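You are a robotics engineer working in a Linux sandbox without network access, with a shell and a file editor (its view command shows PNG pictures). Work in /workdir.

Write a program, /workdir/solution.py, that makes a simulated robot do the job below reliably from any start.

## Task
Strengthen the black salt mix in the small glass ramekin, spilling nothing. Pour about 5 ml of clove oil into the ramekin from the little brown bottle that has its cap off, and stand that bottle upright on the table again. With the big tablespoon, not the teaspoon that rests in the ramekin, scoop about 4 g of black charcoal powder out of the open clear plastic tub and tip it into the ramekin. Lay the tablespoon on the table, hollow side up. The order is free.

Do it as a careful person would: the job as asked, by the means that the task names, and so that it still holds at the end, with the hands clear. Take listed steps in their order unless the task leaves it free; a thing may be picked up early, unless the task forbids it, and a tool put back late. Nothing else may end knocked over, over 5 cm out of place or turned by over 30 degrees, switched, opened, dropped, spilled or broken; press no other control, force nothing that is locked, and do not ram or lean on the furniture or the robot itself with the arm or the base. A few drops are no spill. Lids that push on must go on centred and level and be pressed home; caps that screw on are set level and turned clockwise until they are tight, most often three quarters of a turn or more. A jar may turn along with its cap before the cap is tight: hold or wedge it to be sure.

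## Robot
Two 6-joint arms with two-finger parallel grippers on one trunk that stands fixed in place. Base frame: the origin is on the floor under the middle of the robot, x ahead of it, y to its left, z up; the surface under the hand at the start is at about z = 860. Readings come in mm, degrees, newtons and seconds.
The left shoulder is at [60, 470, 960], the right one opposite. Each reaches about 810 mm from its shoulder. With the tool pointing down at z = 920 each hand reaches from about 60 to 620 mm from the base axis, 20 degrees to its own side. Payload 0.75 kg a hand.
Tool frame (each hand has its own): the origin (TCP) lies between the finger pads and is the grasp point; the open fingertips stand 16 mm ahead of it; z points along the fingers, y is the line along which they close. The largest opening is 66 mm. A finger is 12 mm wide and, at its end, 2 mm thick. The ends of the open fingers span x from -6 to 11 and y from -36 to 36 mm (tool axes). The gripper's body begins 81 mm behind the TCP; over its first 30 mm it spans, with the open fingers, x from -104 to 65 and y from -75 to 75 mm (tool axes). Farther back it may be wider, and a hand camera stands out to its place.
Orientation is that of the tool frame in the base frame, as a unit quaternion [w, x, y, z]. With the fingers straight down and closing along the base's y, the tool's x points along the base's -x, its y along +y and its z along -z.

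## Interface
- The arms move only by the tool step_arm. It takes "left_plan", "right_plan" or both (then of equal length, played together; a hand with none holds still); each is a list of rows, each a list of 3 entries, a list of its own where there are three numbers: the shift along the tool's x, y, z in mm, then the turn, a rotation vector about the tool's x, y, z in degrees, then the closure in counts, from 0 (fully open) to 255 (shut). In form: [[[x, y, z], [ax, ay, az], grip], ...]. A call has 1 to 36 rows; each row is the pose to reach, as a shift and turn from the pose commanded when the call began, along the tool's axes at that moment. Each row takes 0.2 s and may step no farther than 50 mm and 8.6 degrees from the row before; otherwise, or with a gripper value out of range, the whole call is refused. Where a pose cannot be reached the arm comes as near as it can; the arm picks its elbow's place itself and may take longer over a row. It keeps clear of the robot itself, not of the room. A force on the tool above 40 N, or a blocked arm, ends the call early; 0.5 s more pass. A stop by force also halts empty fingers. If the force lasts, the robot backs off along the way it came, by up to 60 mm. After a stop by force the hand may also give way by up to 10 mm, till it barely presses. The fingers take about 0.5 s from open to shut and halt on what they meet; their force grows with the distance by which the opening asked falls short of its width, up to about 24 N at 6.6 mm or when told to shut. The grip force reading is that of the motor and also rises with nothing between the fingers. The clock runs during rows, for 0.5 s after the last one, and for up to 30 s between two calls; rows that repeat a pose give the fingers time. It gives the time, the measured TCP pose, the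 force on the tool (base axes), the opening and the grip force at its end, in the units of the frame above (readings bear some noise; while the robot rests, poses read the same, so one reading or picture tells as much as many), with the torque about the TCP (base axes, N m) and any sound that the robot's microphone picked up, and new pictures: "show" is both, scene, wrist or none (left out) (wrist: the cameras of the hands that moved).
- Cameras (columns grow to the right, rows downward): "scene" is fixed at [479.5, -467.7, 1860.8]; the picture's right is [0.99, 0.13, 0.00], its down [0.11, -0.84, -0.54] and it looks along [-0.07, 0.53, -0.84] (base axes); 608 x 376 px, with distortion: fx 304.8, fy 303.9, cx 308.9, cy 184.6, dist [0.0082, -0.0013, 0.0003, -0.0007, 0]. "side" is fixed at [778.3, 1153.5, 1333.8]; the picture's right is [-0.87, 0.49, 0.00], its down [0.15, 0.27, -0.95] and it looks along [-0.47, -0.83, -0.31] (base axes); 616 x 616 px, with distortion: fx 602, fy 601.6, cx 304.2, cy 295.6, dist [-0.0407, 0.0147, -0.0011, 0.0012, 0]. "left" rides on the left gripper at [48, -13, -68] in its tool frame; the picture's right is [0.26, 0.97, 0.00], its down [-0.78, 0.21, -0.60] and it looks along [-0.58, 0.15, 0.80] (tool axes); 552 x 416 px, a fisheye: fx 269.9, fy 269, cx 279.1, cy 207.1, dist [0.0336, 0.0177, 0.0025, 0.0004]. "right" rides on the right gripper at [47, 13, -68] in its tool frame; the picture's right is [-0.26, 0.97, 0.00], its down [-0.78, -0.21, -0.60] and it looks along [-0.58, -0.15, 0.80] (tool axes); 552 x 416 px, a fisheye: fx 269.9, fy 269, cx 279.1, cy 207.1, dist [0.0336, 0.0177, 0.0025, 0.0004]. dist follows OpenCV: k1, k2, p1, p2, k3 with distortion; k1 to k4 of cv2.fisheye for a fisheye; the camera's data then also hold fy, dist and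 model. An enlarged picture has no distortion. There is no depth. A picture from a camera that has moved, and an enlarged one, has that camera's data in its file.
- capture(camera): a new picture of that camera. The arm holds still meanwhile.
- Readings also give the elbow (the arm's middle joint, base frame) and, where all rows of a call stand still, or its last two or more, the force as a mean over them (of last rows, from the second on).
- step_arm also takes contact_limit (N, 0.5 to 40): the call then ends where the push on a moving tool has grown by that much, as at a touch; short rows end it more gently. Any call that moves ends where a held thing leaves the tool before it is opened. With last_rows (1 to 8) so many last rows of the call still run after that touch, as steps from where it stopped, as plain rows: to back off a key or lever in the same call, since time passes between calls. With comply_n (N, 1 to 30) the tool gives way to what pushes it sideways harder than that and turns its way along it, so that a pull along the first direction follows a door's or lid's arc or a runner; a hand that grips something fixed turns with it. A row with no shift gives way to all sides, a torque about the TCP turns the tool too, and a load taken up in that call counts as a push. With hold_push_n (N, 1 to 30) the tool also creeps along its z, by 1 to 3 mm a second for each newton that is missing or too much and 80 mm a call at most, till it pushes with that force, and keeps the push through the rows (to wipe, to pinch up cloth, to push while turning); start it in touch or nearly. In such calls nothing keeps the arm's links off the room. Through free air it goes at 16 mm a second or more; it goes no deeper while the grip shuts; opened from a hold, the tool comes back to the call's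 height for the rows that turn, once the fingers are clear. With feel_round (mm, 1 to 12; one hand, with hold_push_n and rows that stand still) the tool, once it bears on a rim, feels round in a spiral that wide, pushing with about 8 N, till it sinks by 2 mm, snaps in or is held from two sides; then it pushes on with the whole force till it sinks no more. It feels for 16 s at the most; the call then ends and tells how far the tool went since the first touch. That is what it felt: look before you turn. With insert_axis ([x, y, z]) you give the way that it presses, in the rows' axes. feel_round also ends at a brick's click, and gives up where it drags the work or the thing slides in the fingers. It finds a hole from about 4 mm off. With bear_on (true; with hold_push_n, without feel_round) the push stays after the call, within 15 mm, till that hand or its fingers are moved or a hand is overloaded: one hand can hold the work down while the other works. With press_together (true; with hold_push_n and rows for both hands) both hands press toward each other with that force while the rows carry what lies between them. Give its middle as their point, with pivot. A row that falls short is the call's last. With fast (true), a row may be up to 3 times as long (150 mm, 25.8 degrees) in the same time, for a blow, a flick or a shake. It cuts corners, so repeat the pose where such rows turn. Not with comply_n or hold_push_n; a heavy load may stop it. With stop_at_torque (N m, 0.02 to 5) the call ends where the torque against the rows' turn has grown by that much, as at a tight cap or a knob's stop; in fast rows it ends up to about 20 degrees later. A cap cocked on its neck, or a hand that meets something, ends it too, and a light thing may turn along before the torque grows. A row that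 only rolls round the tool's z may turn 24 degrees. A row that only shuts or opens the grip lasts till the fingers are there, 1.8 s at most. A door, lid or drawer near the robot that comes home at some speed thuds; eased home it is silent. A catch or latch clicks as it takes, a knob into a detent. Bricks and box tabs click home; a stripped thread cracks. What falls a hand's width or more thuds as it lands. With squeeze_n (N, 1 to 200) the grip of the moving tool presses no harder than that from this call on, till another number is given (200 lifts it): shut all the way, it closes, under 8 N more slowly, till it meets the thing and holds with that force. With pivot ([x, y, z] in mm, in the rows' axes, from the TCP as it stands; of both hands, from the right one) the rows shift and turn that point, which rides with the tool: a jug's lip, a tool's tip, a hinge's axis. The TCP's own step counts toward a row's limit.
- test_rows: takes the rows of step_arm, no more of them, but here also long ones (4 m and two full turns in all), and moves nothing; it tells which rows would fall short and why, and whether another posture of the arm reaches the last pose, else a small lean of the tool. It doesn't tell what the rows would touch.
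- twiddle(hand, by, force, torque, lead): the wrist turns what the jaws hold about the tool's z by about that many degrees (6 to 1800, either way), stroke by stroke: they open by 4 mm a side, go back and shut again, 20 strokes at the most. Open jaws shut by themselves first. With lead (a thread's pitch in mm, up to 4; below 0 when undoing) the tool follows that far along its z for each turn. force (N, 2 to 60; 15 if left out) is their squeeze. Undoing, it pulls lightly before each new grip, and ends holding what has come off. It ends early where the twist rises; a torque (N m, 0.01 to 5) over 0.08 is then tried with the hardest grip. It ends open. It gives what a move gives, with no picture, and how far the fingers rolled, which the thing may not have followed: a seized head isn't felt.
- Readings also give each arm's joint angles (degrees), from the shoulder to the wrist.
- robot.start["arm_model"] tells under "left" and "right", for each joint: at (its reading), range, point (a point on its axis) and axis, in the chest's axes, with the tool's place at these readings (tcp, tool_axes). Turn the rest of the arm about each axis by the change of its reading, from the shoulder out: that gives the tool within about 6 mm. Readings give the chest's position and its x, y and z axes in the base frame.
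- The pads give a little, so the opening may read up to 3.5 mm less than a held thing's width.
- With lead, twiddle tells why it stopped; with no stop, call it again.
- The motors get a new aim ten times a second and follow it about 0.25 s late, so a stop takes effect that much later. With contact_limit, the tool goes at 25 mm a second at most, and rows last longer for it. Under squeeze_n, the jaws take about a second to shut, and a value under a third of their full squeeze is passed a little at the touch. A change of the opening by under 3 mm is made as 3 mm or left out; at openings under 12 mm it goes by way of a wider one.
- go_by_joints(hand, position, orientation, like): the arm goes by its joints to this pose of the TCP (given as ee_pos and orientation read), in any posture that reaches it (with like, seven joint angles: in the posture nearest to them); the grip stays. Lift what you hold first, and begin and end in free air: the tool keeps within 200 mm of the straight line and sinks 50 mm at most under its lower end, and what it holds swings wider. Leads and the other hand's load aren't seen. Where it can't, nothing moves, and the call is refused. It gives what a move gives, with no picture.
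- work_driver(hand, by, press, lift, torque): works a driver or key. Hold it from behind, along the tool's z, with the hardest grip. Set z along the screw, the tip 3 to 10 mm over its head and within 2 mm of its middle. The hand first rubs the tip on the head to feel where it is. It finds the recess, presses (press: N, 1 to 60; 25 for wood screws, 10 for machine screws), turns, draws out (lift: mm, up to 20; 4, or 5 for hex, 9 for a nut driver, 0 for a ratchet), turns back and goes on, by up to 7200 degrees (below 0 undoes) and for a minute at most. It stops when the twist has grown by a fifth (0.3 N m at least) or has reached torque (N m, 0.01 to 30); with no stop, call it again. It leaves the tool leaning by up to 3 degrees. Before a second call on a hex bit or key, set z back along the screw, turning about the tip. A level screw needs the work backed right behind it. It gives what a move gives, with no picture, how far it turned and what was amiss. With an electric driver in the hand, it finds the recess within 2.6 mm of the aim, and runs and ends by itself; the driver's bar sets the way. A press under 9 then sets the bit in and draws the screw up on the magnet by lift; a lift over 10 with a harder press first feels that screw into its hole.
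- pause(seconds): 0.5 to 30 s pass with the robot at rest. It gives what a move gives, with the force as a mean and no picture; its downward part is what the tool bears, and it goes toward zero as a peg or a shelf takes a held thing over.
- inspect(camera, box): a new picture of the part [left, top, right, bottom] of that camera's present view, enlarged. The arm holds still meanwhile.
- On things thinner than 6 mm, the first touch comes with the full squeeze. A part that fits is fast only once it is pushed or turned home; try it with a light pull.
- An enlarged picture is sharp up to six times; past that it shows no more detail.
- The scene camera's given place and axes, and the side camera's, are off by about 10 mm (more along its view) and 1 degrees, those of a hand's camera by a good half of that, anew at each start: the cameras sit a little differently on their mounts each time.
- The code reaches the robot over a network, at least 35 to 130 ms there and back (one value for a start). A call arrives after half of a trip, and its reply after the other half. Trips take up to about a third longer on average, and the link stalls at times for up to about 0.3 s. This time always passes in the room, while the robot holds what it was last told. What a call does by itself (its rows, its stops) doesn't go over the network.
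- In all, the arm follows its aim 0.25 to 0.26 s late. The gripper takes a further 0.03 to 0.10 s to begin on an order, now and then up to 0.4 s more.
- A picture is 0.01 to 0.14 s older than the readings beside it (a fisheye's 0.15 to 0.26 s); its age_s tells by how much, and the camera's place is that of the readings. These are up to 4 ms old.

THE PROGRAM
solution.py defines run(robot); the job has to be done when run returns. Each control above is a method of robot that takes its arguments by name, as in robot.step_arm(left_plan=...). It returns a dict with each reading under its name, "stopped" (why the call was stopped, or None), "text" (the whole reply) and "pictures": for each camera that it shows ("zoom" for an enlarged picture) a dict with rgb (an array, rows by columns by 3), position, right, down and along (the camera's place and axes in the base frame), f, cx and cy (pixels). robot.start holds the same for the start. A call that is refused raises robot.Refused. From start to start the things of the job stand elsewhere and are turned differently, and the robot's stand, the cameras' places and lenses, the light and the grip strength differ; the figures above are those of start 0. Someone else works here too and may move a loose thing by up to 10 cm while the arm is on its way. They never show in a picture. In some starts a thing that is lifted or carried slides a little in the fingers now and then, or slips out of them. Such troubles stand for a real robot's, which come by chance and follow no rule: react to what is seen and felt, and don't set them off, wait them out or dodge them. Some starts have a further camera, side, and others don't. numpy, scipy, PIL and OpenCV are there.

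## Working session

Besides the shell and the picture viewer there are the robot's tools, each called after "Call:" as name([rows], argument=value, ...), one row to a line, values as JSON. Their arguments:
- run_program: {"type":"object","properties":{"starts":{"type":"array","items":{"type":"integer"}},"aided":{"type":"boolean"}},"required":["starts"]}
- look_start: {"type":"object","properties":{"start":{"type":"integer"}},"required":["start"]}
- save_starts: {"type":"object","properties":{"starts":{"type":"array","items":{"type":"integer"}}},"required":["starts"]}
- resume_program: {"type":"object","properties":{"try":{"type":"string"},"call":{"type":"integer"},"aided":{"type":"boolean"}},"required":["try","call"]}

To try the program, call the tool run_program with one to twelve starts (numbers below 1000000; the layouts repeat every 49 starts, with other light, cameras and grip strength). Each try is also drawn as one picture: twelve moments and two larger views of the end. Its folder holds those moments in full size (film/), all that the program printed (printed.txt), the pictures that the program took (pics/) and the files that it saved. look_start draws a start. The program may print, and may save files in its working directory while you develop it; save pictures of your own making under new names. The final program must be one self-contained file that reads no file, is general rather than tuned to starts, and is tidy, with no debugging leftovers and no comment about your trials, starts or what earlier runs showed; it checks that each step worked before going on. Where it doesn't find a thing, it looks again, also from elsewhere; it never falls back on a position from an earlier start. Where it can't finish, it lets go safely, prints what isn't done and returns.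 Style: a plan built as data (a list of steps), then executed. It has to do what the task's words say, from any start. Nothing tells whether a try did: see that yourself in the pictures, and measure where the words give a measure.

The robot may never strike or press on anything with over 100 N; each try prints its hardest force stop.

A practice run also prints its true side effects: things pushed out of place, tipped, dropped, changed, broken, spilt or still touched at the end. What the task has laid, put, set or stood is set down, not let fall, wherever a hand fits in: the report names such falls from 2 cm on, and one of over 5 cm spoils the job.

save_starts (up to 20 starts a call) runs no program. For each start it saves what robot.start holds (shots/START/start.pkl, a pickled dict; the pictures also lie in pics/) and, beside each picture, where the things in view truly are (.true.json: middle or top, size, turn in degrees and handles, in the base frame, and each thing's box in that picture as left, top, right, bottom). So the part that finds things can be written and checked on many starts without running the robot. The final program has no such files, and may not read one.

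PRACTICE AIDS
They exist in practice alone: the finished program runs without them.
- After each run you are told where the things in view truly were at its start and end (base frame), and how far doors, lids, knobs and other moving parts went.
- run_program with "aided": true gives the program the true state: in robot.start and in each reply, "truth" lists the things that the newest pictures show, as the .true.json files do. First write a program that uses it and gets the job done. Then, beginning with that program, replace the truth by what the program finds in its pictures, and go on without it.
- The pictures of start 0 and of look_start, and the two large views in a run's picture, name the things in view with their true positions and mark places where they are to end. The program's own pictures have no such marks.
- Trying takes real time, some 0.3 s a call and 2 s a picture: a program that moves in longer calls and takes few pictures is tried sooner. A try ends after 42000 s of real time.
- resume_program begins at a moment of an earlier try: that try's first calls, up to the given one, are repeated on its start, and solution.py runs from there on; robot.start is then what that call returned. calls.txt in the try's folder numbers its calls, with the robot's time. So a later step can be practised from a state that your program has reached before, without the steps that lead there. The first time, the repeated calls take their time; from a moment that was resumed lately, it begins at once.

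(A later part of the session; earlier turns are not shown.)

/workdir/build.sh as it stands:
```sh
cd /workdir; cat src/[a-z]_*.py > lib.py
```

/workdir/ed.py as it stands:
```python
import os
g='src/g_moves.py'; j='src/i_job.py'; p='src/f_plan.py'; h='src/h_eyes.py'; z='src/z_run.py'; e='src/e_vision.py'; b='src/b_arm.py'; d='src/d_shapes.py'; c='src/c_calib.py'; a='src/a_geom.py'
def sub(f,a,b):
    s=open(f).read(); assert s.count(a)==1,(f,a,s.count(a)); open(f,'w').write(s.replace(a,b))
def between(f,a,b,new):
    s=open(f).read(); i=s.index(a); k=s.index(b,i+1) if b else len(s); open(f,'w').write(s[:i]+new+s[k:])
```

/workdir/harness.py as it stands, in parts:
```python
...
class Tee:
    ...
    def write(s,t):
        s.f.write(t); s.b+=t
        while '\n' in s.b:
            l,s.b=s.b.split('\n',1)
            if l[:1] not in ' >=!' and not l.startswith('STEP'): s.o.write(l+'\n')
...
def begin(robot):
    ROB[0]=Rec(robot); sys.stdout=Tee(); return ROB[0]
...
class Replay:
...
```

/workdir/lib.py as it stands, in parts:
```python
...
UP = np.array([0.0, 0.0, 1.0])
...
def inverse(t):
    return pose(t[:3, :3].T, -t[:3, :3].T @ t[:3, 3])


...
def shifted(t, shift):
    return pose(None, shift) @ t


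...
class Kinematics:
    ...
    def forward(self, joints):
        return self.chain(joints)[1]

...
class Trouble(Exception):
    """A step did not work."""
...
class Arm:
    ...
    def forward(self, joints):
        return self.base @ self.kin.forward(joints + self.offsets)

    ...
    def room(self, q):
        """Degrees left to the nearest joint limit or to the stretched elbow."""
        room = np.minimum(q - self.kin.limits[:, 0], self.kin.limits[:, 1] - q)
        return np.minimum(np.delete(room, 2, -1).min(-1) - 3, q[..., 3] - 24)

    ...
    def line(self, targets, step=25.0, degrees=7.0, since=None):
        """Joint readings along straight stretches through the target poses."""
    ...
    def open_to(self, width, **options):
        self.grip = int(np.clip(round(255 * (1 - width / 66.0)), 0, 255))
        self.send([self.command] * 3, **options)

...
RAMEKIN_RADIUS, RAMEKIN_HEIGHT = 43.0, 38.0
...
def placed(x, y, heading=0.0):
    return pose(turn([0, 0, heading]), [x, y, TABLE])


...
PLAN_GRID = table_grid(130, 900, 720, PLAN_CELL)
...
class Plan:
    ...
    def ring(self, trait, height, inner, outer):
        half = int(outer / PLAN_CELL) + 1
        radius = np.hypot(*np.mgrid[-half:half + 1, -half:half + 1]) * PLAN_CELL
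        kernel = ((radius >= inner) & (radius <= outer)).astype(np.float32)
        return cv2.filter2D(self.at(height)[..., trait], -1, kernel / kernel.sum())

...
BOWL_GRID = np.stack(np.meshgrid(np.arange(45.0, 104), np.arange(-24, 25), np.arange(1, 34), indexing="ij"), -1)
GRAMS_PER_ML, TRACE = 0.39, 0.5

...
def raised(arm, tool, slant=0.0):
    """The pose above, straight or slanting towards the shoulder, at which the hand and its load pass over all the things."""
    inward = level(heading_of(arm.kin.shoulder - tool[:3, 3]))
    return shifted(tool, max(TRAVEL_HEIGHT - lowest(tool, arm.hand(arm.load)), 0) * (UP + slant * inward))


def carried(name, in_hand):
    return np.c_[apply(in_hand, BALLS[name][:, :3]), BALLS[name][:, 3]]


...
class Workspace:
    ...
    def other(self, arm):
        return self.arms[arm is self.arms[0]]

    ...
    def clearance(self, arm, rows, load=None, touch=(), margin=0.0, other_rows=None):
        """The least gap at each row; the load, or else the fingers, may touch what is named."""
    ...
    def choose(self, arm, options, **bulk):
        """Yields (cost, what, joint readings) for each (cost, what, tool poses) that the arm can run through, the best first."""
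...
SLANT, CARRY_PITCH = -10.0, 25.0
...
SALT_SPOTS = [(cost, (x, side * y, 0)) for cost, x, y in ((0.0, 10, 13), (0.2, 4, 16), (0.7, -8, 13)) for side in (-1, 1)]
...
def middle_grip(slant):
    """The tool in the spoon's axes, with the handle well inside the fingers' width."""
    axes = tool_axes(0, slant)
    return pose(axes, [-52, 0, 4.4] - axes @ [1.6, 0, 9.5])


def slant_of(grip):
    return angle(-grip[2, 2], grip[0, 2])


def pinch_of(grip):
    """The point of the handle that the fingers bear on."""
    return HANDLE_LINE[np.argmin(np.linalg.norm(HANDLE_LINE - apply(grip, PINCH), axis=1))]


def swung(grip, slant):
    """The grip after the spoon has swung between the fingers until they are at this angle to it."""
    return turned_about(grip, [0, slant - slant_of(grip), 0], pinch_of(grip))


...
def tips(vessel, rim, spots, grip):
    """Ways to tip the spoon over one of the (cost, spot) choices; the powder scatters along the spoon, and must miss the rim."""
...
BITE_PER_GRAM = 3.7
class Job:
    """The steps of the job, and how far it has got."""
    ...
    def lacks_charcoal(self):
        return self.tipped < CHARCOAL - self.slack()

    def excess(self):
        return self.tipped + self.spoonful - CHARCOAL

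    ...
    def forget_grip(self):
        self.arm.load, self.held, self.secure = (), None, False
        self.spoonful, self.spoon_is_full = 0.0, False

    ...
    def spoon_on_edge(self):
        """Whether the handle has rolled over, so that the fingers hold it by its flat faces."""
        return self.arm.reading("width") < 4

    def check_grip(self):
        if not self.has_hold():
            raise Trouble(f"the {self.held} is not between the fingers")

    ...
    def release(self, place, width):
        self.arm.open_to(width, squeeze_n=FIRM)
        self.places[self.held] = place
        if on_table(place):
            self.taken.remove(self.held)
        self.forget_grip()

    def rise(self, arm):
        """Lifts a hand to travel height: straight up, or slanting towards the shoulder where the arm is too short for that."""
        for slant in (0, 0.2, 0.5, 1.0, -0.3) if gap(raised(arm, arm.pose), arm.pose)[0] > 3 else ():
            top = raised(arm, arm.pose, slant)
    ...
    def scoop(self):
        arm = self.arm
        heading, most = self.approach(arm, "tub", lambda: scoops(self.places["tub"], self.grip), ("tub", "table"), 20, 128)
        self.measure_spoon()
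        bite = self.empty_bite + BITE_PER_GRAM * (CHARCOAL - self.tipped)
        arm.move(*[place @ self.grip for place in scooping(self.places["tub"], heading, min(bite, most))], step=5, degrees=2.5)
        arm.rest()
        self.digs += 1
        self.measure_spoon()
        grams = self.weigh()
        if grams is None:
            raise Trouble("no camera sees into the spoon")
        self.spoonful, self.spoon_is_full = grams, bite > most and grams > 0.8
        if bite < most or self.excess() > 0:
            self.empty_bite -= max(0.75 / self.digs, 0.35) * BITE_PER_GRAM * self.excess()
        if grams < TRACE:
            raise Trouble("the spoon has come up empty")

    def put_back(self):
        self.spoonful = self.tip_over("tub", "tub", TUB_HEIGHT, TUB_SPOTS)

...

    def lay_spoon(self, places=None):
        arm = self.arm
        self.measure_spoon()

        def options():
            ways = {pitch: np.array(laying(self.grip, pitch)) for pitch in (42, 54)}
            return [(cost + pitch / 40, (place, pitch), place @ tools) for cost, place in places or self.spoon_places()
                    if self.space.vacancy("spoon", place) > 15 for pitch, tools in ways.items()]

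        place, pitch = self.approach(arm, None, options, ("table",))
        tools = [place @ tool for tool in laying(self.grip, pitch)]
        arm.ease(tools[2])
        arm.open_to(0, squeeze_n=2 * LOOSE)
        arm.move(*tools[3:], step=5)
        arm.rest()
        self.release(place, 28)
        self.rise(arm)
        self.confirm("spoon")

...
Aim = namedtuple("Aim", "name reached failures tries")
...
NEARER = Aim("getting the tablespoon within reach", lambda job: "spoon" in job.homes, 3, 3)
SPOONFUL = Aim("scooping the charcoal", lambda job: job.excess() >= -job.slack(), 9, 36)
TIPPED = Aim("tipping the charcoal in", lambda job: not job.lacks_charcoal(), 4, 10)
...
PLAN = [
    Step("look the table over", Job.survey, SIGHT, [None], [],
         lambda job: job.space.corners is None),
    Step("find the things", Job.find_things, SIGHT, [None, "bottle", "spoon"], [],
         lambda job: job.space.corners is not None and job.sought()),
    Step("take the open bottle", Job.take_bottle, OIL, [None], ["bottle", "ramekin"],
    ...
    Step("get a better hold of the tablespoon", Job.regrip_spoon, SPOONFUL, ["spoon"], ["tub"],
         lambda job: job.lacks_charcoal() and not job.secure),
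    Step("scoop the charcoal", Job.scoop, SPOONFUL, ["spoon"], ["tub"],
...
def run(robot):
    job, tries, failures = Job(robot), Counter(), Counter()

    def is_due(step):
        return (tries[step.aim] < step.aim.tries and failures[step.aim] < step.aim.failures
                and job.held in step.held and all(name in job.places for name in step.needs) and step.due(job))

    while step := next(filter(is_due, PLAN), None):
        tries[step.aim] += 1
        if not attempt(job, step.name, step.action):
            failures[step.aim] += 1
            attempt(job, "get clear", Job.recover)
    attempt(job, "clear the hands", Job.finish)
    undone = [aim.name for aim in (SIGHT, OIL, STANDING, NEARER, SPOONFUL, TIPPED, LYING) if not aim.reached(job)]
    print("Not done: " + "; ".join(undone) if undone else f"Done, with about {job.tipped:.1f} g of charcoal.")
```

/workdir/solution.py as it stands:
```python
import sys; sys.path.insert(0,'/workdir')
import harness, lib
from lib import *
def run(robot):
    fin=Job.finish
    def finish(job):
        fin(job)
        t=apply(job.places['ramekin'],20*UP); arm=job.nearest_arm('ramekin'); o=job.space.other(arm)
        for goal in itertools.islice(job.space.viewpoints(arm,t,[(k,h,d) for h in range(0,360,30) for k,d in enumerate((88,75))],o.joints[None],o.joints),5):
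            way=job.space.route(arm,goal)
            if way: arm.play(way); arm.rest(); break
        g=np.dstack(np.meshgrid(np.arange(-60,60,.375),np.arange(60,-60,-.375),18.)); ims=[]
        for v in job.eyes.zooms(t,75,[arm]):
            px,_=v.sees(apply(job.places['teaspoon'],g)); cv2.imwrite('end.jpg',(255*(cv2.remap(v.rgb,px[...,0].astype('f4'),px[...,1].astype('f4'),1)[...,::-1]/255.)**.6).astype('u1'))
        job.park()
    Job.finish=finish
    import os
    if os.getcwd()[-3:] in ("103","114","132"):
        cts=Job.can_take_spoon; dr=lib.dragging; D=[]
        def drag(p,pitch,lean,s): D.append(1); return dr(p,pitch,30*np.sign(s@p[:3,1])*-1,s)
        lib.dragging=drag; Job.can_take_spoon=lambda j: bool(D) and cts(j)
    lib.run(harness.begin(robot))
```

View /workdir/v/a.jpg

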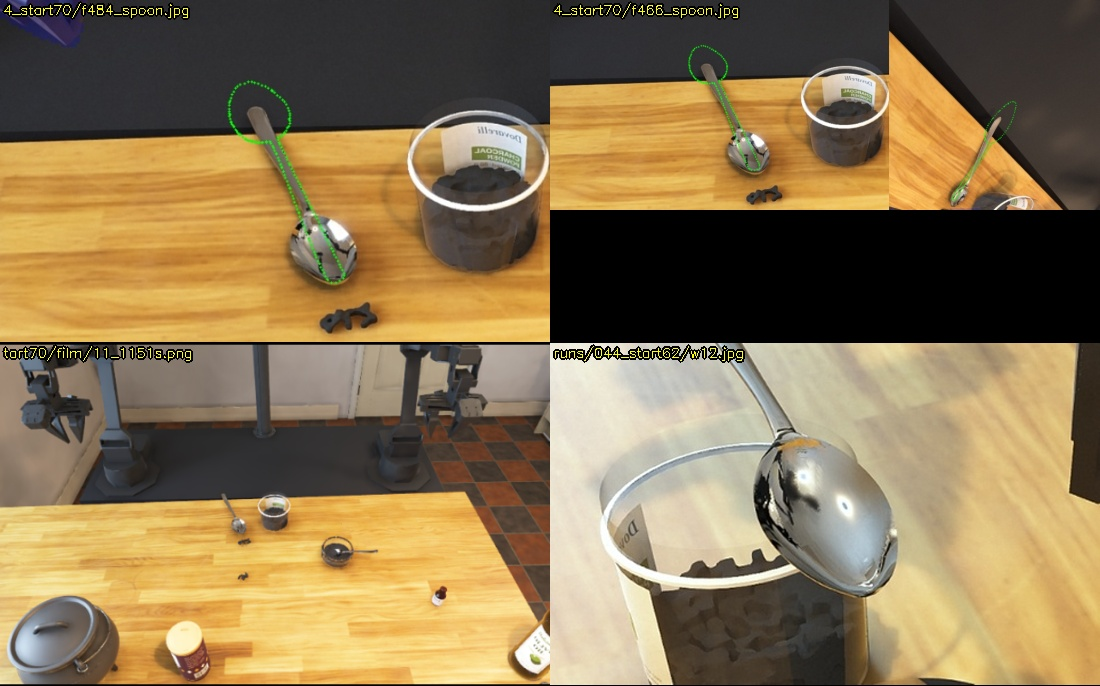

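```bash
cd /workdir; sed -n '/    def at(self/,/    def handle_headings/p' src/e_vision.py | head -90
```

```text
    def at(self, height):
        if height not in self.slices:
            total, count = 0.0, 0.15
            for view, image in self.views:
                pixels, seen = view.sees(PLAN_GRID + height * UP)
                total, count = total + sample(image, pixels) * seen[..., None], count + seen[..., None]
            self.slices[height] = ((total / count) ** 2).astype(np.float32)
        return self.slices[height]

    def ring(self, trait, height, inner, outer):
        half = int(outer / PLAN_CELL) + 1
        radius = np.hypot(*np.mgrid[-half:half + 1, -half:half + 1]) * PLAN_CELL
        kernel = ((radius >= inner) & (radius <= outer)).astype(np.float32)
        return cv2.filter2D(self.at(height)[..., trait], -1, kernel / kernel.sum())

    def probe(self, height, offsets, beyond):
        image = np.where(self.on_top, self.at(height)[..., 0], np.float32(beyond))
        return sum(cv2.warpAffine(image, np.array([[1, 0, -y / PLAN_CELL], [0, 1, -x / PLAN_CELL]]), image.shape[::-1])
                   for x, y in offsets) / len(offsets)

    def tub(self):
        return self.ring(2, 70, 43.2, 46.7) * (0.3 + self.ring(1, 14, 0, 28)), None

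    def ramekin(self):
        clear = (1 - self.ring(0, 14, 52, 62)) * (1 - self.ring(1, 80, 0, 25))
        return self.ring(1, 14, 12, 33) * clear - 2 * self.ring(2, 70, 43.2, 46.7), None

    def bottle(self):
        body = np.minimum(self.ring(0, 14, 0, 9), self.ring(1, 42, 0, 6)) * self.ring(1, 54, 0, 4)
        return body * (1 - self.ring(0, 54, 15, 21)) * (1 - self.ring(1, 14, 21, 27)), None

    def spoon(self):
        scores, headings = [], np.arange(0, 360, 4)
        for heading in headings:
            def part(height, points, beyond=0.0):
                return self.probe(height, np.array(points) @ turn([0, 0, heading])[:2, :2].T, beyond)

            handle = np.minimum(part(3, [(-88, 0), (-72, 0), (-56, 0)]), 0.2 + part(14, [(-15, 0), (0, 0), (15, 0)]))
            beside = np.maximum(*[part(3, [(-80, y), (-50, y), (-20, y), (10, y)]) for y in (-16, 16)])
            bowl = part(14, [(50, 0), (66, 12), (66, -12), (86, 0)], 0.7)
            scores.append(np.maximum(handle - beside, 0) * bowl * (1 - part(14, [(66, 34), (66, -34), (113, 0)])))
        return np.max(scores, 0), headings[np.argmax(scores, 0)]

    def candidates(self, name):
        """Places on the table that look like a thing, with their scores, the best first."""
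        score, headings = getattr(self, name)()
        score = score * self.on_top
        peaks = np.argwhere((score == ndimage.maximum_filter(score, 15)) & (score > max(0.02, 0.3 * score.max())))
        peaks = sorted(map(tuple, peaks), key=lambda k: -score[k])
        return [(placed(*PLAN_GRID[k][:2], 0.0 if headings is None else headings[k]), score[k]) for k in peaks]

    def handle_headings(self, middle, line):
```

```bash
cd /workdir; export OMP_NUM_THREADS=1; cat > e11.py <<'E'
from ed import *
sub(e,'self.ring(1, 14, 0, 28)), None','self.ring(1, 14, 0, 28))')
sub(e,'43.2, 46.7), None','43.2, 46.7)')
sub(e,'21, 27)), None','21, 27))')
sub(e,'''        scores, headings = [], np.arange(0, 360, 4)
        for heading in headings:''','''        scores = []
        for heading in range(0, 360, 4):''')
sub(e,'return np.max(scores, 0), headings[np.argmax(scores, 0)]','return scores')
between(e,'        score, headings = getattr','    def handle_headings','''        score = np.reshape(getattr(self, name)(), (-1, *PLAN_GRID.shape[:2])) * self.on_top
        highest = ndimage.maximum_filter(score, (len(score) // 2 | 1, 15, 15), mode="wrap")
        peaks = sorted(map(tuple, np.argwhere((score == highest) & (score > max(0.02, 0.3 * score.max())))), key=lambda k: -score[k])
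        return [(placed(*PLAN_GRID[k[1:]][:2], 360 * k[0] / len(score)), score[k]) for k in peaks]

''')
sub(e,'0.39, 0.5','0.39, 0.8')
E
cat > t6.py <<'E'
"""python t6.py dir libsrc : replay until first Trouble containing text; then exec code from stdin"""
import sys,os
code=sys.stdin.read(); d=os.path.abspath(sys.argv[1]); os.makedirs('/tmp/l',exist_ok=True); os.system('cat %s/*.py > /tmp/l/lib.py'%sys.argv[2]); sys.path.insert(0,'/tmp/l'); import lib
from harness import *
import harness,io
r=Replay(d); harness.SAVE[0]=False; os.chdir('/tmp')
init=Job.__init__; J=[]
def ini(job,robot): init(job,robot); J.append(job)
Job.__init__=ini
class S(BaseException): pass
on=[1]
def ti(s,t):
    if on and sys.argv[3] in t: on.clear(); traceback.print_stack(limit=7,file=sys.stderr); raise S
Trouble.__init__=ti; o=sys.stdout; sys.stdout=io.StringIO()
try: lib.run(r)
except S: pass
sys.stdout=o; j=J[0]; W=j.space; a=j.arm; print('call',r.n); exec(code)
E
python t6.py runs/044_start70 src_044 "no free way" <<'E'
print(a.joints,a.room(a.joints),W.clearance(a,[a.joints]),W.other(a).joints)
for sl in (-10,-15,-20,-27):
    g=swung(j.grip,sl); ld=carried('spoon',inverse(g))
    O=tips(j.places["teaspoon"], RAMEKIN_HEIGHT, SALT_SPOTS, g); O=[(c,w,[raised(a,p[0]),*p]) for c,w,p in O]
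    C=list(W.choose(a,O,load=ld)); print(sl,len(C),[(round(c,1),w,r[0].round()) for c,w,r in C[:2]])
for c,w,rows in C[:3]:
    ends=[a.forward(a.joints),a.forward(rows[0])]
    try:
        R=a.line([shifted(ends[1],(ends[0][2,3]-ends[1][2,3])*UP),ends[1]],16,4); print(np.array(R)[::3].round(),W.clearance(a,R).round())
    except Trouble as e: print(e)
E
python e11.py; sh build.sh; grep -v "fit \|cand\|ease\|missing\|open left" runs/044_start70/out.txt | awk '/call 704/{f=1} f' | grep -o "STEP.*call [0-9]*\|Could.*\|weigh.*" | cut -c1-90 | tr '\n' ';'
```

```text
call 498
[  95.    20.9    0.   109.8 -108.    77.3  130.6] 41.400000000000006 [22.07] [  1.4 -25.6   0.   98.9  -0.8 105.8   0.1]
-10 63 [(np.float64(2.3), (90, 25, 125, 8, (10, -13, 0)), array([ 43.,  40.,   0.,  57.,  74.,  49., -90.])), (np.float64(2.3), (90, 25, 125, 18, (10, -13, 0)), array([ 43.,  40.,   0.,  57.,  74.,  49., -90.]))]
-15 41 [(np.float64(2.3), (20, 25, -125, 8, (10, 13, 0)), array([ 83.,  53.,   0.,  40., -82.,  63.,  84.])), (np.float64(2.3), (90, 25, 125, 8, (10, -13, 0)), array([  43.,   41.,    0.,   62.,   85.,   49., -101.]))]
-20 28 [(np.float64(2.6), (90, 25, 125, 8, (10, -13, 0)), array([  43.,   42.,    0.,   65.,   96.,   51., -111.])), (np.float64(2.6), (100, 25, 125, 8, (10, -13, 0)), array([ 39.,  55.,   0.,  40.,  85.,  63., -97.]))]
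-27 9 [(np.float64(2.7), (100, 25, 125, 18, (10, -13, 0)), array([  39.,   57.,    0.,   44.,   95.,   65., -106.])), (np.float64(2.7), (100, 25, 125, 8, (10, -13, 0)), array([  39.,   57.,    0.,   44.,   95.,   65., -106.]))]
the right arm cannot reach a pose on its way
the right arm cannot reach a pose on its way
the right arm cannot reach a pose on its way
STEP get a better hold of the tablespoon call 704;STEP scoop the charcoal call 738;weigh 22 4.28 sl;weigh 23 3.59 slsl;STEP lay the tablespoon on the table call 763;STEP take the tablespoon call 783;STEP get a better hold of the tablespoon call 804;STEP scoop the charcoal call 843;weigh 24 4.51 sl;weigh 25 4.08 slsl;STEP lay the tablespoon on the table call 869;STEP take the tablespoon call 889;STEP get a better hold of the tablespoon call 914;Could not get a better hold of the tablespoon: the right arm stopped: stopped in row 9 (ri;STEP get clear call 916;STEP find the things call 923;Could not find the things: not to be found: spoon;STEP get clear call 1010;STEP find the things call 1019;Could not find the things: not to be found: spoon;STEP get clear call 1103;STEP clear the hands call 1112;  File "/tmp/l/lib.py", line 2093, in attempt
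    action(job)
  File "/tmp/l/lib.py", line 1991, in tip
    left = self.tip_over("ramekin", "teaspoon", RAMEKIN_HEIGHT, SALT_SPOTS)
  File "/tmp/l/lib.py", line 1756, in tip_over
    how = self.approach(arm, vessel, lambda: tips(self.places[frame], rim, spots, self.grip), lean=12, watch=rim + 25)
  File "/tmp/l/lib.py", line 1710, in approach
    how, way, rows = self.space.manoeuvre(arm, options(), touch, lean)
  File "/workdir/harness.py", line 34, in g
    try: r=f(self,*a,**k)
  File "/tmp/l/lib.py", line 1160, in manoeuvre
    raise Trouble(f"the {arm.side} arm has no free way there")
  File "/workdir/t6.py", line 13, in ti
    if on and sys.argv[3] in t: on.clear(); traceback.print_stack(limit=7,file=sys.stderr); raise S
```

```bash
cd /workdir; export OMP_NUM_THREADS=1; cat > e12.py <<'E'
from ed import *
sub(j,'''    def check_grip(self):''','''    def creep(self):
        """How far the spoon has turned or slid from its best place in the fingers, in degrees or pairs of millimetres."""
        return max(abs(slant_of(self.grip) - SLANT), abs(pinch_of(self.grip) - pinch_of(middle_grip(SLANT)))[0] / 2)

    def check_grip(self):''')
sub(j,'''            self.forget_grip()
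        for arm in self.arms:
            arm.open_to(0 if''','''            self.forget_grip()
        if self.held == "spoon" and self.creep() > 5:
            self.secure = False
        for arm in self.arms:
            arm.open_to(0 if''')
sub(j,'''        if bite < most or self.excess() > 0:
            self.empty_bite -= max(0.75 / self.digs, 0.35) * BITE_PER_GRAM * self.excess()
''','''        self.empty_bite -= max(bite - most, 0) + max(0.75 / self.digs, 0.35) * BITE_PER_GRAM * self.excess()
''')
sub(j,'''    def lay_spoon(self, places=None):
        arm = self.arm
''','''    def lay_spoon(self, places=None):
        arm = self.arm
        if self.spoonful and not self.spoon_on_edge():
            self.put_back()
''')
between(z,'SPOONFUL = Aim(','LYING = ','''POWDER = Aim("scooping the charcoal and tipping it in", lambda job: not job.lacks_charcoal(), 12, 48)
''')
s=open(z).read().replace('SPOONFUL, TIPPED','POWDER').replace('SPOONFUL','POWDER').replace('TIPPED','POWDER'); open(z,'w').write(s)
sub(z,'job.lacks_charcoal() and not job.secure','job.lacks_charcoal() and (not job.secure or (job.creep() > 9 and not job.spoonful))')
E
python e12.py; sh build.sh
python t6.py runs/044_start77 src_044 "cannot reach" 2>&1 <<'E' | tail -12
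print(a.joints,a.room(a.joints),slant_of(j.grip),pinch_of(j.grip))
E
grep -A12 "STEP tip" runs/044_start77/out.txt | grep -v "fit \|missing"
```

```text
  File "/workdir/harness.py", line 34, in g
    try: r=f(self,*a,**k)
  File "/tmp/l/lib.py", line 1153, in manoeuvre
    if way := (len(arm.load) and self.carry(arm, rows[0])) or self.route(arm, rows[0], lean):
  File "/tmp/l/lib.py", line 1138, in carry
    rows = arm.line([shifted(end, (top - end[2, 3]) * UP) for end in ends] + ends[1:], 16, 4)
  File "/tmp/l/lib.py", line 359, in line
    raise Trouble(f"the {self.side} arm cannot reach a pose on its way")
  File "/workdir/t6.py", line 13, in ti
    if on and sys.argv[3] in t: on.clear(); traceback.print_stack(limit=7,file=sys.stderr); raise S
call 483
[  24.8   18.5    0.   105.6  102.5   55.  -126.8] 45.2 -21.090547072223526 [-49.     0.     4.95]
STEP tip the charcoal into the ramekin call 481 t 525.5
= manoeuvre (50, 25, 125, 8, (4, 16, 0)) call 483
   grip slant -21.9 u -49 in tool [ 0.1 -1.3  8.5] w 10.5
   ease right [-2.6 -0.4 -3.6] F [ 6.2 10.3 -2.3]
Could not tip the charcoal into the ramekin: the right arm cannot reach a pose on its way
STEP get clear call 499 t 546.0
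--
STEP tip the charcoal into the ramekin call 508 t 554.7
= manoeuvre (60, 25, 125, 18, (4, 16, 0)) call 508
   grip slant -21.9 u -49 in tool [ 0.1 -1.3  8.5] w 10.5
   ease right [ 0.5 -0.7 -4.4] F [-3.1 -5.4 -4.3]
   weigh 12 0.0 sl
STEP lay the tablespoon on the table call 531 t 581.8
```

```bash
cd /workdir; cat > wcal2.py <<'E'
import sys,os; sys.path.insert(0,'/workdir')
import harness, lib
from lib import *
class Stop(BaseException): pass
def run(robot):
    init=Job.__init__
    def ini(job,robot): init(job,robot); job.poured=True
    Job.__init__=ini
    lib.CHARCOAL=3.6+0.8*(int(os.getcwd()[-1])%2)
    def stop(job): print('est %.2f digs %d'%(job.spoonful,job.digs)); raise Stop
    for i,s in enumerate(PLAN):
        if s.action is Job.tip: PLAN[i]=s._replace(action=stop)
    try: lib.run(harness.begin(robot))
    except Stop: pass
E
cp wcal2.py solution.py; df -h . | tail -1
```

```text
/dev/vda        252G   44G   38G  55% /
```

Call:
run_program(starts=[98,99,101,102,104,105,107,108,110,112,113,115])

```text
start 98: the program ran to its end; ended at 262 s after 224 calls; force stops 0; side effects: spilled 4 ml or g; tablespoon is still touched; something was spilt; picture: runs/045_start98/film.png
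truly, at the start (base frame, mm): clove oil bottle middle [541.0, 445.0, 890.0], turned -84.0 degrees; glass ramekin middle [500.0, 171.0, 879.0], turned -90.0 degrees; oak table top [712.0, -236.0, 860.0], turned -89.0 degrees; tablespoon middle [579.0, -240.0, 869.0], turned -91.0 degrees; charcoal tub middle [413.0, 19.0, 902.0], turned 37.0 degrees; teaspoon middle [512.0, 207.0, 897.0], turned -106.0 degrees
truly, at the end (base frame, mm): clove oil bottle middle [541.0, 445.0, 890.0], turned -84.0 degrees; glass ramekin middle [500.0, 171.0, 879.0], turned -90.0 degrees; oak table top [712.0, -236.0, 860.0], turned -89.0 degrees; tablespoon middle [344.0, -13.0, 1014.0], turned 25.0 degrees; charcoal tub middle [409.0, 16.0, 902.0], turned 36.0 degrees; teaspoon middle [512.0, 207.0, 897.0], turned -106.0 degrees
truly, parts that move: cauldron handle turns from 0 (shut) to 207 (open) degrees: -0 at the start, -0 to -0 on the way, -0 at the end
est 3.59 digs 2

start 99: the program ran to its end; ended at 196 s after 152 calls; force stops 0; side effects: spilled 4 ml or g; tablespoon is still touched; something was spilt; picture: runs/045_start99/film.png
truly, at the start (base frame, mm): clove oil bottle middle [357.0, 316.0, 890.0], turned -107.0 degrees; glass ramekin middle [284.0, 50.0, 879.0], turned -90.0 degrees; oak table top [662.0, -236.0, 860.0], turned -89.0 degrees; tablespoon middle [390.0, -342.0, 869.0], turned -82.0 degrees; charcoal tub middle [251.0, -63.0, 902.0], turned 100.0 degrees; teaspoon middle [296.0, 86.0, 897.0], turned -106.0 degrees
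truly, at the end (base frame, mm): clove oil bottle middle [357.0, 316.0, 890.0], turned -107.0 degrees; glass ramekin middle [284.0, 50.0, 879.0], turned -90.0 degrees; oak table top [662.0, -236.0, 860.0], turned -89.0 degrees; tablespoon middle [179.0, -50.0, 1012.0], turned -12.0 degrees; charcoal tub middle [250.0, -63.0, 902.0], turned 100.0 degrees; teaspoon middle [296.0, 86.0, 897.0], turned -106.0 degrees
truly, parts that move: cauldron handle turns from 0 (shut) to 207 (open) degrees: -0 at the start, -0 to -0 on the way, -0 at the end; grinder head turns from 0 (shut) to 360 (open) degrees: 0 at the start, 0 to 0 on the way, 0 at the end
est 4.32 digs 1

start 101: the program ran to its end; ended at 237 s after 202 calls; force stops 0; side effects: spilled 4 ml or g; tablespoon is still touched; something was spilt; picture: runs/045_start101/film.png
truly, at the start (base frame, mm): clove oil bottle middle [430.0, 266.0, 890.0], turned 28.0 degrees; glass ramekin middle [339.0, 50.0, 879.0], turned -90.0 degrees; oak table top [662.0, -236.0, 860.0], turned -89.0 degrees; tablespoon middle [253.0, -359.0, 869.0], turned 104.0 degrees; charcoal tub middle [408.0, -199.0, 902.0], turned -146.0 degrees; teaspoon middle [351.0, 86.0, 897.0], turned -106.0 degrees
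truly, at the end (base frame, mm): clove oil bottle middle [430.0, 266.0, 890.0], turned 28.0 degrees; glass ramekin middle [339.0, 50.0, 879.0], turned -90.0 degrees; oak table top [662.0, -236.0, 860.0], turned -89.0 degrees; tablespoon middle [422.0, -272.0, 1014.0], turned 102.0 degrees; charcoal tub middle [408.0, -201.0, 902.0], turned -147.0 degrees; teaspoon middle [351.0, 86.0, 897.0], turned -106.0 degrees; iron cauldron middle [746.0, -375.0, 943.0], turned -132.0 degrees; salt drum lid middle [746.0, -136.0, 996.0], turned -102.0 degrees; salt drum middle [746.0, -136.0, 928.0], turned -102.0 degrees
truly, parts that move: cauldron handle turns from 0 (shut) to 207 (open) degrees: -0 at the start, -0 to -0 on the way, -0 at the end; grinder head turns from 0 (shut) to 360 (open) degrees: 0 at the start, 0 to 0 on the way, 0 at the end
est 3.60 digs 3

start 102: the program ran to its end; ended at 227 s after 185 calls; force stops 0; side effects: spilled 4 ml or g; tablespoon is still touched; something was spilt; picture: runs/045_start102/film.png
truly, at the start (base frame, mm): clove oil bottle middle [460.0, 289.0, 890.0], turned -14.0 degrees; glass ramekin middle [500.0, 2.0, 879.0], turned -90.0 degrees; oak table top [712.0, -436.0, 860.0], turned -89.0 degrees; tablespoon middle [408.0, -308.0, 869.0], turned -128.0 degrees; charcoal tub middle [355.0, -122.0, 902.0], turned 60.0 degrees; teaspoon middle [512.0, 38.0, 897.0], turned -106.0 degrees
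truly, at the end (base frame, mm): clove oil bottle middle [460.0, 289.0, 890.0], turned -14.0 degrees; glass ramekin middle [500.0, 2.0, 879.0], turned -90.0 degrees; oak table top [712.0, -436.0, 860.0], turned -89.0 degrees; tablespoon middle [289.0, -92.0, 1009.0], turned -24.0 degrees; charcoal tub middle [353.0, -121.0, 902.0], turned 59.0 degrees; teaspoon middle [512.0, 38.0, 897.0], turned -106.0 degrees
truly, parts that move: cauldron handle turns from 0 (shut) to 207 (open) degrees: -0 at the start, -0 to -0 on the way, -0 at the end
Could not take the tablespoon: the spoon is not where it should be
est 3.85 digs 1

start 104: the program ran to its end; ended at 342 s after 297 calls; force stops 0; side effects: tablespoon is still touched; something was spilt; picture: runs/045_start104/film.png
truly, at the start (base frame, mm): clove oil bottle middle [326.0, 324.0, 890.0], turned 22.0 degrees; glass ramekin middle [386.0, 50.0, 879.0], turned -90.0 degrees; oak table top [662.0, -236.0, 860.0], turned -89.0 degrees; tablespoon middle [485.0, -223.0, 869.0], turned 160.0 degrees; charcoal tub middle [294.0, -123.0, 902.0], turned 144.0 degrees; teaspoon middle [398.0, 86.0, 897.0], turned -106.0 degrees
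truly, at the end (base frame, mm): clove oil bottle middle [326.0, 324.0, 890.0], turned 22.0 degrees; glass ramekin middle [386.0, 50.0, 879.0], turned -90.0 degrees; oak table top [662.0, -236.0, 860.0], turned -89.0 degrees; tablespoon middle [333.0, -192.0, 1013.0], turned 120.0 degrees; charcoal tub middle [298.0, -130.0, 902.0], turned 144.0 degrees; teaspoon middle [398.0, 86.0, 897.0], turned -106.0 degrees; cauldron handle middle [705.0, -338.0, 993.0], turned to -0.0 degrees (shut 0.0, open 207.0); salt drum lid middle [746.0, -136.0, 996.0], turned -102.0 degrees; cauldron lid middle [746.0, -375.0, 1040.0], turned -78.0 degrees; salt drum middle [746.0, -136.0, 928.0], turned -102.0 degrees; iron cauldron middle [746.0, -375.0, 943.0], turned -132.0 degrees
truly, parts that move: cauldron handle turns from 0 (shut) to 207 (open) degrees: -0 at the start, -0 to -0 on the way, -0 at the end; grinder head turns from 0 (shut) to 360 (open) degrees: 0 at the start, 0 to 0 on the way, 0 at the end
est 3.33 digs 5

start 105: the program ran to its end; ended at 262 s after 211 calls; force stops 0; side effects: spilled 5 ml or g; tablespoon is still touched; something was spilt; picture: runs/045_start105/film.png
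truly, at the start (base frame, mm): clove oil bottle middle [562.0, 279.0, 890.0], turned 18.0 degrees; glass ramekin middle [497.0, 50.0, 879.0], turned -90.0 degrees; oak table top [762.0, -236.0, 860.0], turned -89.0 degrees; tablespoon middle [498.0, -379.0, 869.0], turned -152.0 degrees; charcoal tub middle [597.0, -149.0, 902.0], turned -27.0 degrees; teaspoon middle [509.0, 86.0, 897.0], turned -106.0 degrees
truly, at the end (base frame, mm): clove oil bottle middle [562.0, 279.0, 890.0], turned 18.0 degrees; glass ramekin middle [497.0, 50.0, 879.0], turned -90.0 degrees; oak table top [762.0, -236.0, 860.0], turned -89.0 degrees; tablespoon middle [523.0, -147.0, 1014.0], turned 0.0 degrees; charcoal tub middle [594.0, -149.0, 902.0], turned -26.0 degrees; teaspoon middle [509.0, 86.0, 897.0], turned -106.0 degrees; salt drum lid middle [846.0, -136.0, 996.0], turned -102.0 degrees; salt drum middle [846.0, -136.0, 928.0], turned -102.0 degrees; cauldron handle middle [805.0, -338.0, 993.0], turned to -0.0 degrees (shut 0.0, open 207.0); grinder head middle [962.0, 54.0, 976.0], turned to 0.0 degrees (shut 0.0, open 360.0); cauldron lid middle [846.0, -375.0, 1040.0], turned -78.0 degrees; pepper grinder middle [962.0, 54.0, 910.0], turned -102.0 degrees; iron cauldron middle [846.0, -375.0, 943.0], turned -132.0 degrees
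truly, parts that move: cauldron handle turns from 0 (shut) to 207 (open) degrees: -0 at the start, -0 to -0 on the way, -0 at the end; grinder head turns from 0 (shut) to 360 (open) degrees: 0 at the start, 0 to 0 on the way, 0 at the end
est 4.07 digs 2

start 107: the program ran to its end; ended at 299 s after 228 calls; force stops 0; side effects: spilled 4 ml or g; tablespoon is still touched; something was spilt; picture: runs/045_start107/film.png
truly, at the start (base frame, mm): clove oil bottle middle [439.0, 319.0, 890.0], turned 1.0 degrees; glass ramekin middle [358.0, 50.0, 879.0], turned -90.0 degrees; oak table top [712.0, -236.0, 860.0], turned -89.0 degrees; tablespoon middle [474.0, -206.0, 869.0], turned -85.0 degrees; charcoal tub middle [354.0, -141.0, 902.0], turned -40.0 degrees; teaspoon middle [370.0, 86.0, 897.0], turned -106.0 degrees
truly, at the end (base frame, mm): clove oil bottle middle [439.0, 319.0, 890.0], turned 1.0 degrees; glass ramekin middle [358.0, 50.0, 879.0], turned -90.0 degrees; oak table top [712.0, -236.0, 860.0], turned -89.0 degrees; tablespoon middle [284.0, -118.0, 1013.0], turned -18.0 degrees; charcoal tub middle [352.0, -141.0, 902.0], turned -41.0 degrees; teaspoon middle [370.0, 86.0, 897.0], turned -106.0 degrees; salt drum lid middle [796.0, -136.0, 996.0], turned -102.0 degrees
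truly, parts that move: cauldron handle turns from 0 (shut) to 207 (open) degrees: -0 at the start, -0 to -0 on the way, -0 at the end; grinder head turns from 0 (shut) to 360 (open) degrees: 0 at the start, 0 to 0 on the way, 0 at the end
est 4.10 digs 4

start 108: the program ran to its end; ended at 264 s after 216 calls; force stops 0; side effects: spilled 4 ml or g; tablespoon is still touched; something was spilt; picture: runs/045_start108/film.png
truly, at the start (base frame, mm): clove oil bottle middle [483.0, 369.0, 890.0], turned -9.0 degrees; glass ramekin middle [500.0, 130.0, 879.0], turned -90.0 degrees; oak table top [712.0, -236.0, 860.0], turned -89.0 degrees; tablespoon middle [457.0, -235.0, 869.0], turned -155.0 degrees; charcoal tub middle [493.0, -53.0, 902.0], turned 179.0 degrees; teaspoon middle [512.0, 166.0, 897.0], turned -106.0 degrees
truly, at the end (base frame, mm): clove oil bottle middle [483.0, 369.0, 890.0], turned -9.0 degrees; glass ramekin middle [500.0, 130.0, 879.0], turned -90.0 degrees; oak table top [712.0, -236.0, 860.0], turned -89.0 degrees; tablespoon middle [473.0, -123.0, 1011.0], turned 72.0 degrees; charcoal tub middle [493.0, -56.0, 902.0], turned 177.0 degrees; teaspoon middle [512.0, 166.0, 897.0], turned -106.0 degrees; salt drum lid middle [796.0, -136.0, 996.0], turned -102.0 degrees; salt drum middle [796.0, -136.0, 928.0], turned -102.0 degrees; iron cauldron middle [796.0, -375.0, 943.0], turned -132.0 degrees
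truly, parts that move: cauldron handle turns from 0 (shut) to 207 (open) degrees: -0 at the start, -0 to -0 on the way, -0 at the end
Could not take the tablespoon: the spoon is not where it should be
est 3.45 digs 1

start 110: the program ran to its end; ended at 274 s after 236 calls; force stops 0; side effects: spilled 3 ml or g; tablespoon is still touched; something was spilt; picture: runs/045_start110/film.png
truly, at the start (base frame, mm): clove oil bottle middle [487.0, 357.0, 890.0], turned -103.0 degrees; glass ramekin middle [550.0, 136.0, 879.0], turned -90.0 degrees; oak table top [762.0, -236.0, 860.0], turned -89.0 degrees; tablespoon middle [538.0, -295.0, 869.0], turned 119.0 degrees; charcoal tub middle [614.0, 17.0, 902.0], turned 94.0 degrees; teaspoon middle [562.0, 172.0, 897.0], turned -106.0 degrees
truly, at the end (base frame, mm): clove oil bottle middle [487.0, 357.0, 890.0], turned -103.0 degrees; glass ramekin middle [550.0, 136.0, 879.0], turned -90.0 degrees; oak table top [762.0, -236.0, 860.0], turned -89.0 degrees; tablespoon middle [579.0, -48.0, 1015.0], turned 59.0 degrees; charcoal tub middle [613.0, 14.0, 902.0], turned 94.0 degrees; teaspoon middle [562.0, 172.0, 897.0], turned -106.0 degrees; salt drum lid middle [846.0, -136.0, 996.0], turned -102.0 degrees; salt drum middle [846.0, -136.0, 928.0], turned -102.0 degrees; cauldron handle middle [805.0, -338.0, 993.0], turned to -0.0 degrees (shut 0.0, open 207.0); cauldron lid middle [846.0, -375.0, 1040.0], turned -78.0 degrees; iron cauldron middle [846.0, -375.0, 943.0], turned -132.0 degrees
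truly, parts that move: cauldron handle turns from 0 (shut) to 207 (open) degrees: -0 at the start, -0 to -0 on the way, -0 at the end
est 3.29 digs 3

start 112: the program ran to its end; ended at 242 s after 182 calls; force stops 0; side effects: spilled 4 ml or g; tablespoon is still touched; something was spilt; picture: runs/045_start112/film.png
truly, at the start (base frame, mm): clove oil bottle middle [455.0, 245.0, 890.0], turned -93.0 degrees; glass ramekin middle [500.0, 93.0, 879.0], turned -90.0 degrees; oak table top [712.0, -236.0, 860.0], turned -89.0 degrees; tablespoon middle [559.0, -223.0, 869.0], turned -118.0 degrees; charcoal tub middle [441.0, -61.0, 902.0], turned 178.0 degrees; teaspoon middle [512.0, 129.0, 897.0], turned -106.0 degrees
truly, at the end (base frame, mm): clove oil bottle middle [455.0, 245.0, 890.0], turned -93.0 degrees; glass ramekin middle [500.0, 93.0, 879.0], turned -90.0 degrees; oak table top [712.0, -236.0, 860.0], turned -89.0 degrees; tablespoon middle [369.0, -53.0, 1012.0], turned -6.0 degrees; charcoal tub middle [440.0, -61.0, 902.0], turned 177.0 degrees; teaspoon middle [512.0, 129.0, 897.0], turned -106.0 degrees; salt drum lid middle [796.0, -136.0, 996.0], turned -102.0 degrees; salt drum middle [796.0, -136.0, 928.0], turned -102.0 degrees
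truly, parts that move: cauldron handle turns from 0 (shut) to 207 (open) degrees: -0 at the start, -0 to -0 on the way, -0 at the end
est 3.78 digs 1

start 113: the program ran to its end; ended at 195 s after 165 calls; force stops 0; side effects: spilled 5 ml or g; tablespoon is still touched; something was spilt; picture: runs/045_start113/film.png
truly, at the start (base frame, mm): clove oil bottle middle [400.0, 454.0, 890.0], turned 125.0 degrees; glass ramekin middle [450.0, 192.0, 879.0], turned -90.0 degrees; oak table top [662.0, -236.0, 860.0], turned -89.0 degrees; tablespoon middle [320.0, -125.0, 869.0], turned 73.0 degrees; charcoal tub middle [579.0, 46.0, 902.0], turned -46.0 degrees; teaspoon middle [462.0, 228.0, 897.0], turned -106.0 degrees
truly, at the end (base frame, mm): clove oil bottle middle [400.0, 454.0, 890.0], turned 125.0 degrees; glass ramekin middle [450.0, 192.0, 879.0], turned -90.0 degrees; oak table top [662.0, -236.0, 860.0], turned -89.0 degrees; tablespoon middle [513.0, 17.0, 1010.0], turned 25.0 degrees; charcoal tub middle [577.0, 45.0, 902.0], turned -46.0 degrees; teaspoon middle [462.0, 228.0, 897.0], turned -106.0 degrees; salt drum lid middle [746.0, -136.0, 996.0], turned -102.0 degrees; salt drum middle [746.0, -136.0, 928.0], turned -102.0 degrees; grinder head middle [915.0, 196.0, 976.0], turned to 0.0 degrees (shut 0.0, open 360.0); pepper grinder middle [915.0, 196.0, 910.0], turned -102.0 degrees; cauldron handle middle [705.0, -338.0, 993.0], turned to -0.0 degrees (shut 0.0, open 207.0)
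truly, parts that move: cauldron handle turns from 0 (shut) to 207 (open) degrees: -0 at the start, -0 to -0 on the way, -0 at the end; grinder head turns from 0 (shut) to 360 (open) degrees: 0 at the start, 0 to 0 on the way, 0 at the end
est 4.09 digs 1

start 115: the program ran to its end; ended at 202 s after 159 calls; force stops 0; side effects: spilled 4 ml or g; tablespoon is still touched; something was spilt; picture: runs/045_start115/film.png
truly, at the start (base frame, mm): clove oil bottle middle [539.0, 363.0, 890.0], turned 62.0 degrees; glass ramekin middle [500.0, 174.0, 879.0], turned -90.0 degrees; oak table top [712.0, -236.0, 860.0], turned -89.0 degrees; tablespoon middle [396.0, -128.0, 869.0], turned -19.0 degrees; charcoal tub middle [608.0, 42.0, 902.0], turned -43.0 degrees; teaspoon middle [512.0, 210.0, 897.0], turned -106.0 degrees
truly, at the end (base frame, mm): clove oil bottle middle [539.0, 363.0, 890.0], turned 62.0 degrees; glass ramekin middle [500.0, 174.0, 879.0], turned -90.0 degrees; oak table top [712.0, -236.0, 860.0], turned -89.0 degrees; tablespoon middle [544.0, 12.0, 1007.0], turned 25.0 degrees; charcoal tub middle [608.0, 42.0, 902.0], turned -43.0 degrees; teaspoon middle [512.0, 210.0, 897.0], turned -106.0 degrees; salt drum lid middle [796.0, -136.0, 996.0], turned -102.0 degrees; salt drum middle [796.0, -136.0, 928.0], turned -102.0 degrees; grinder head middle [965.0, 179.0, 976.0], turned to 0.0 degrees (shut 0.0, open 360.0); cauldron handle middle [755.0, -338.0, 993.0], turned to -0.0 degrees (shut 0.0, open 207.0); pepper grinder middle [965.0, 179.0, 910.0], turned -102.0 degrees
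truly, parts that move: cauldron handle turns from 0 (shut) to 207 (open) degrees: -0 at the start, -0 to -0 on the way, -0 at the end; grinder head turns from 0 (shut) to 360 (open) degrees: 0 at the start, 0 to 0 on the way, 0 at the end
est 4.33 digs 1
```

```bash
cd /workdir; ls; grep -n "GRAMS_PER_ML" src/*.py; grep -n "0.55" src/i_job.py src/z_run.py; wc -l src/*.py; cat build.sh; cat wrap2.py
```

```text
__pycache__
build.sh
c57.pkl
cal
caltest.py
dettest.py
dev.py
e1.py
e10.py
e11.py
e12.py
e2.py
e3.py
e4.py
e5.py
e6.py
e7.py
e8.py
e9.py
ed.py
empty.py
fake.py
fit.py
fit2.py
fits
fr.py
ft.py
ft2.py
h39.pkl
harness.py
lib.py
mont.py
pics
replay.py
retip.py
runs
s1.txt
s2.txt
sfm.py
sfm2.py
shots
show.py
showlog.py
sim.py
simstubs.py
slots
solution.py
src
src_023
src_026
src_028
src_029
src_042
src_044
start0
t.py
t2.py
t3.py
t4.py
t5.py
t6.py
t7.py
t8.py
t_bs.py
t_cmd.py
t_fr.py
t_gap.py
v
wcal.py
wcal2.py
wease.py
woil.py
woil2.py
woil3.py
wrap.py
wrap2.py
wt10.py
wt11.py
wt12.py
wt13.py
wt14.py
wt2.py
wt3.py
wt4.py
wt5.py
wt6.py
wt7.py
wt8.py
wt9.py
src/e_vision.py:217:GRAMS_PER_ML, TRACE = 0.39, 0.8
src/e_vision.py:283:    grams = GRAMS_PER_ML * heap[ndimage.binary_dilation(foot, iterations=3)].sum() / 1000
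src/i_job.py:42:        return np.clip(0.1 * self.digs, 0.55, 1.2)
   225 src/a_geom.py
   264 src/b_arm.py
   174 src/c_calib.py
    49 src/d_shapes.py
   284 src/e_vision.py
   197 src/f_plan.py
   189 src/g_moves.py
   168 src/h_eyes.py
   512 src/i_job.py
    72 src/z_run.py
  2134 total
cd /workdir; cat src/[a-z]_*.py > lib.py
import sys; sys.path.insert(0,'/workdir')
import harness, lib
from lib import *
def run(robot):
    fin=Job.finish
    def finish(job):
        fin(job)
        t=apply(job.places['ramekin'],20*UP); arm=job.nearest_arm('ramekin'); o=job.space.other(arm)
        for goal in itertools.islice(job.space.viewpoints(arm,t,[(k,h,d) for h in range(0,360,30) for k,d in enumerate((88,75))],o.joints[None],o.joints),5):
            way=job.space.route(arm,goal)
            if way: arm.play(way); arm.rest(); break
        g=np.dstack(np.meshgrid(np.arange(-60,60,.375),np.arange(60,-60,-.375),18.)); ims=[]
        for v in job.eyes.zooms(t,75,[arm]):
            px,_=v.sees(apply(job.places['teaspoon'],g)); cv2.imwrite('end.jpg',(255*(cv2.remap(v.rgb,px[...,0].astype('f4'),px[...,1].astype('f4'),1)[...,::-1]/255.)**.6).astype('u1'))
        job.park()
    Job.finish=finish
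    lib.run(harness.begin(robot))
```

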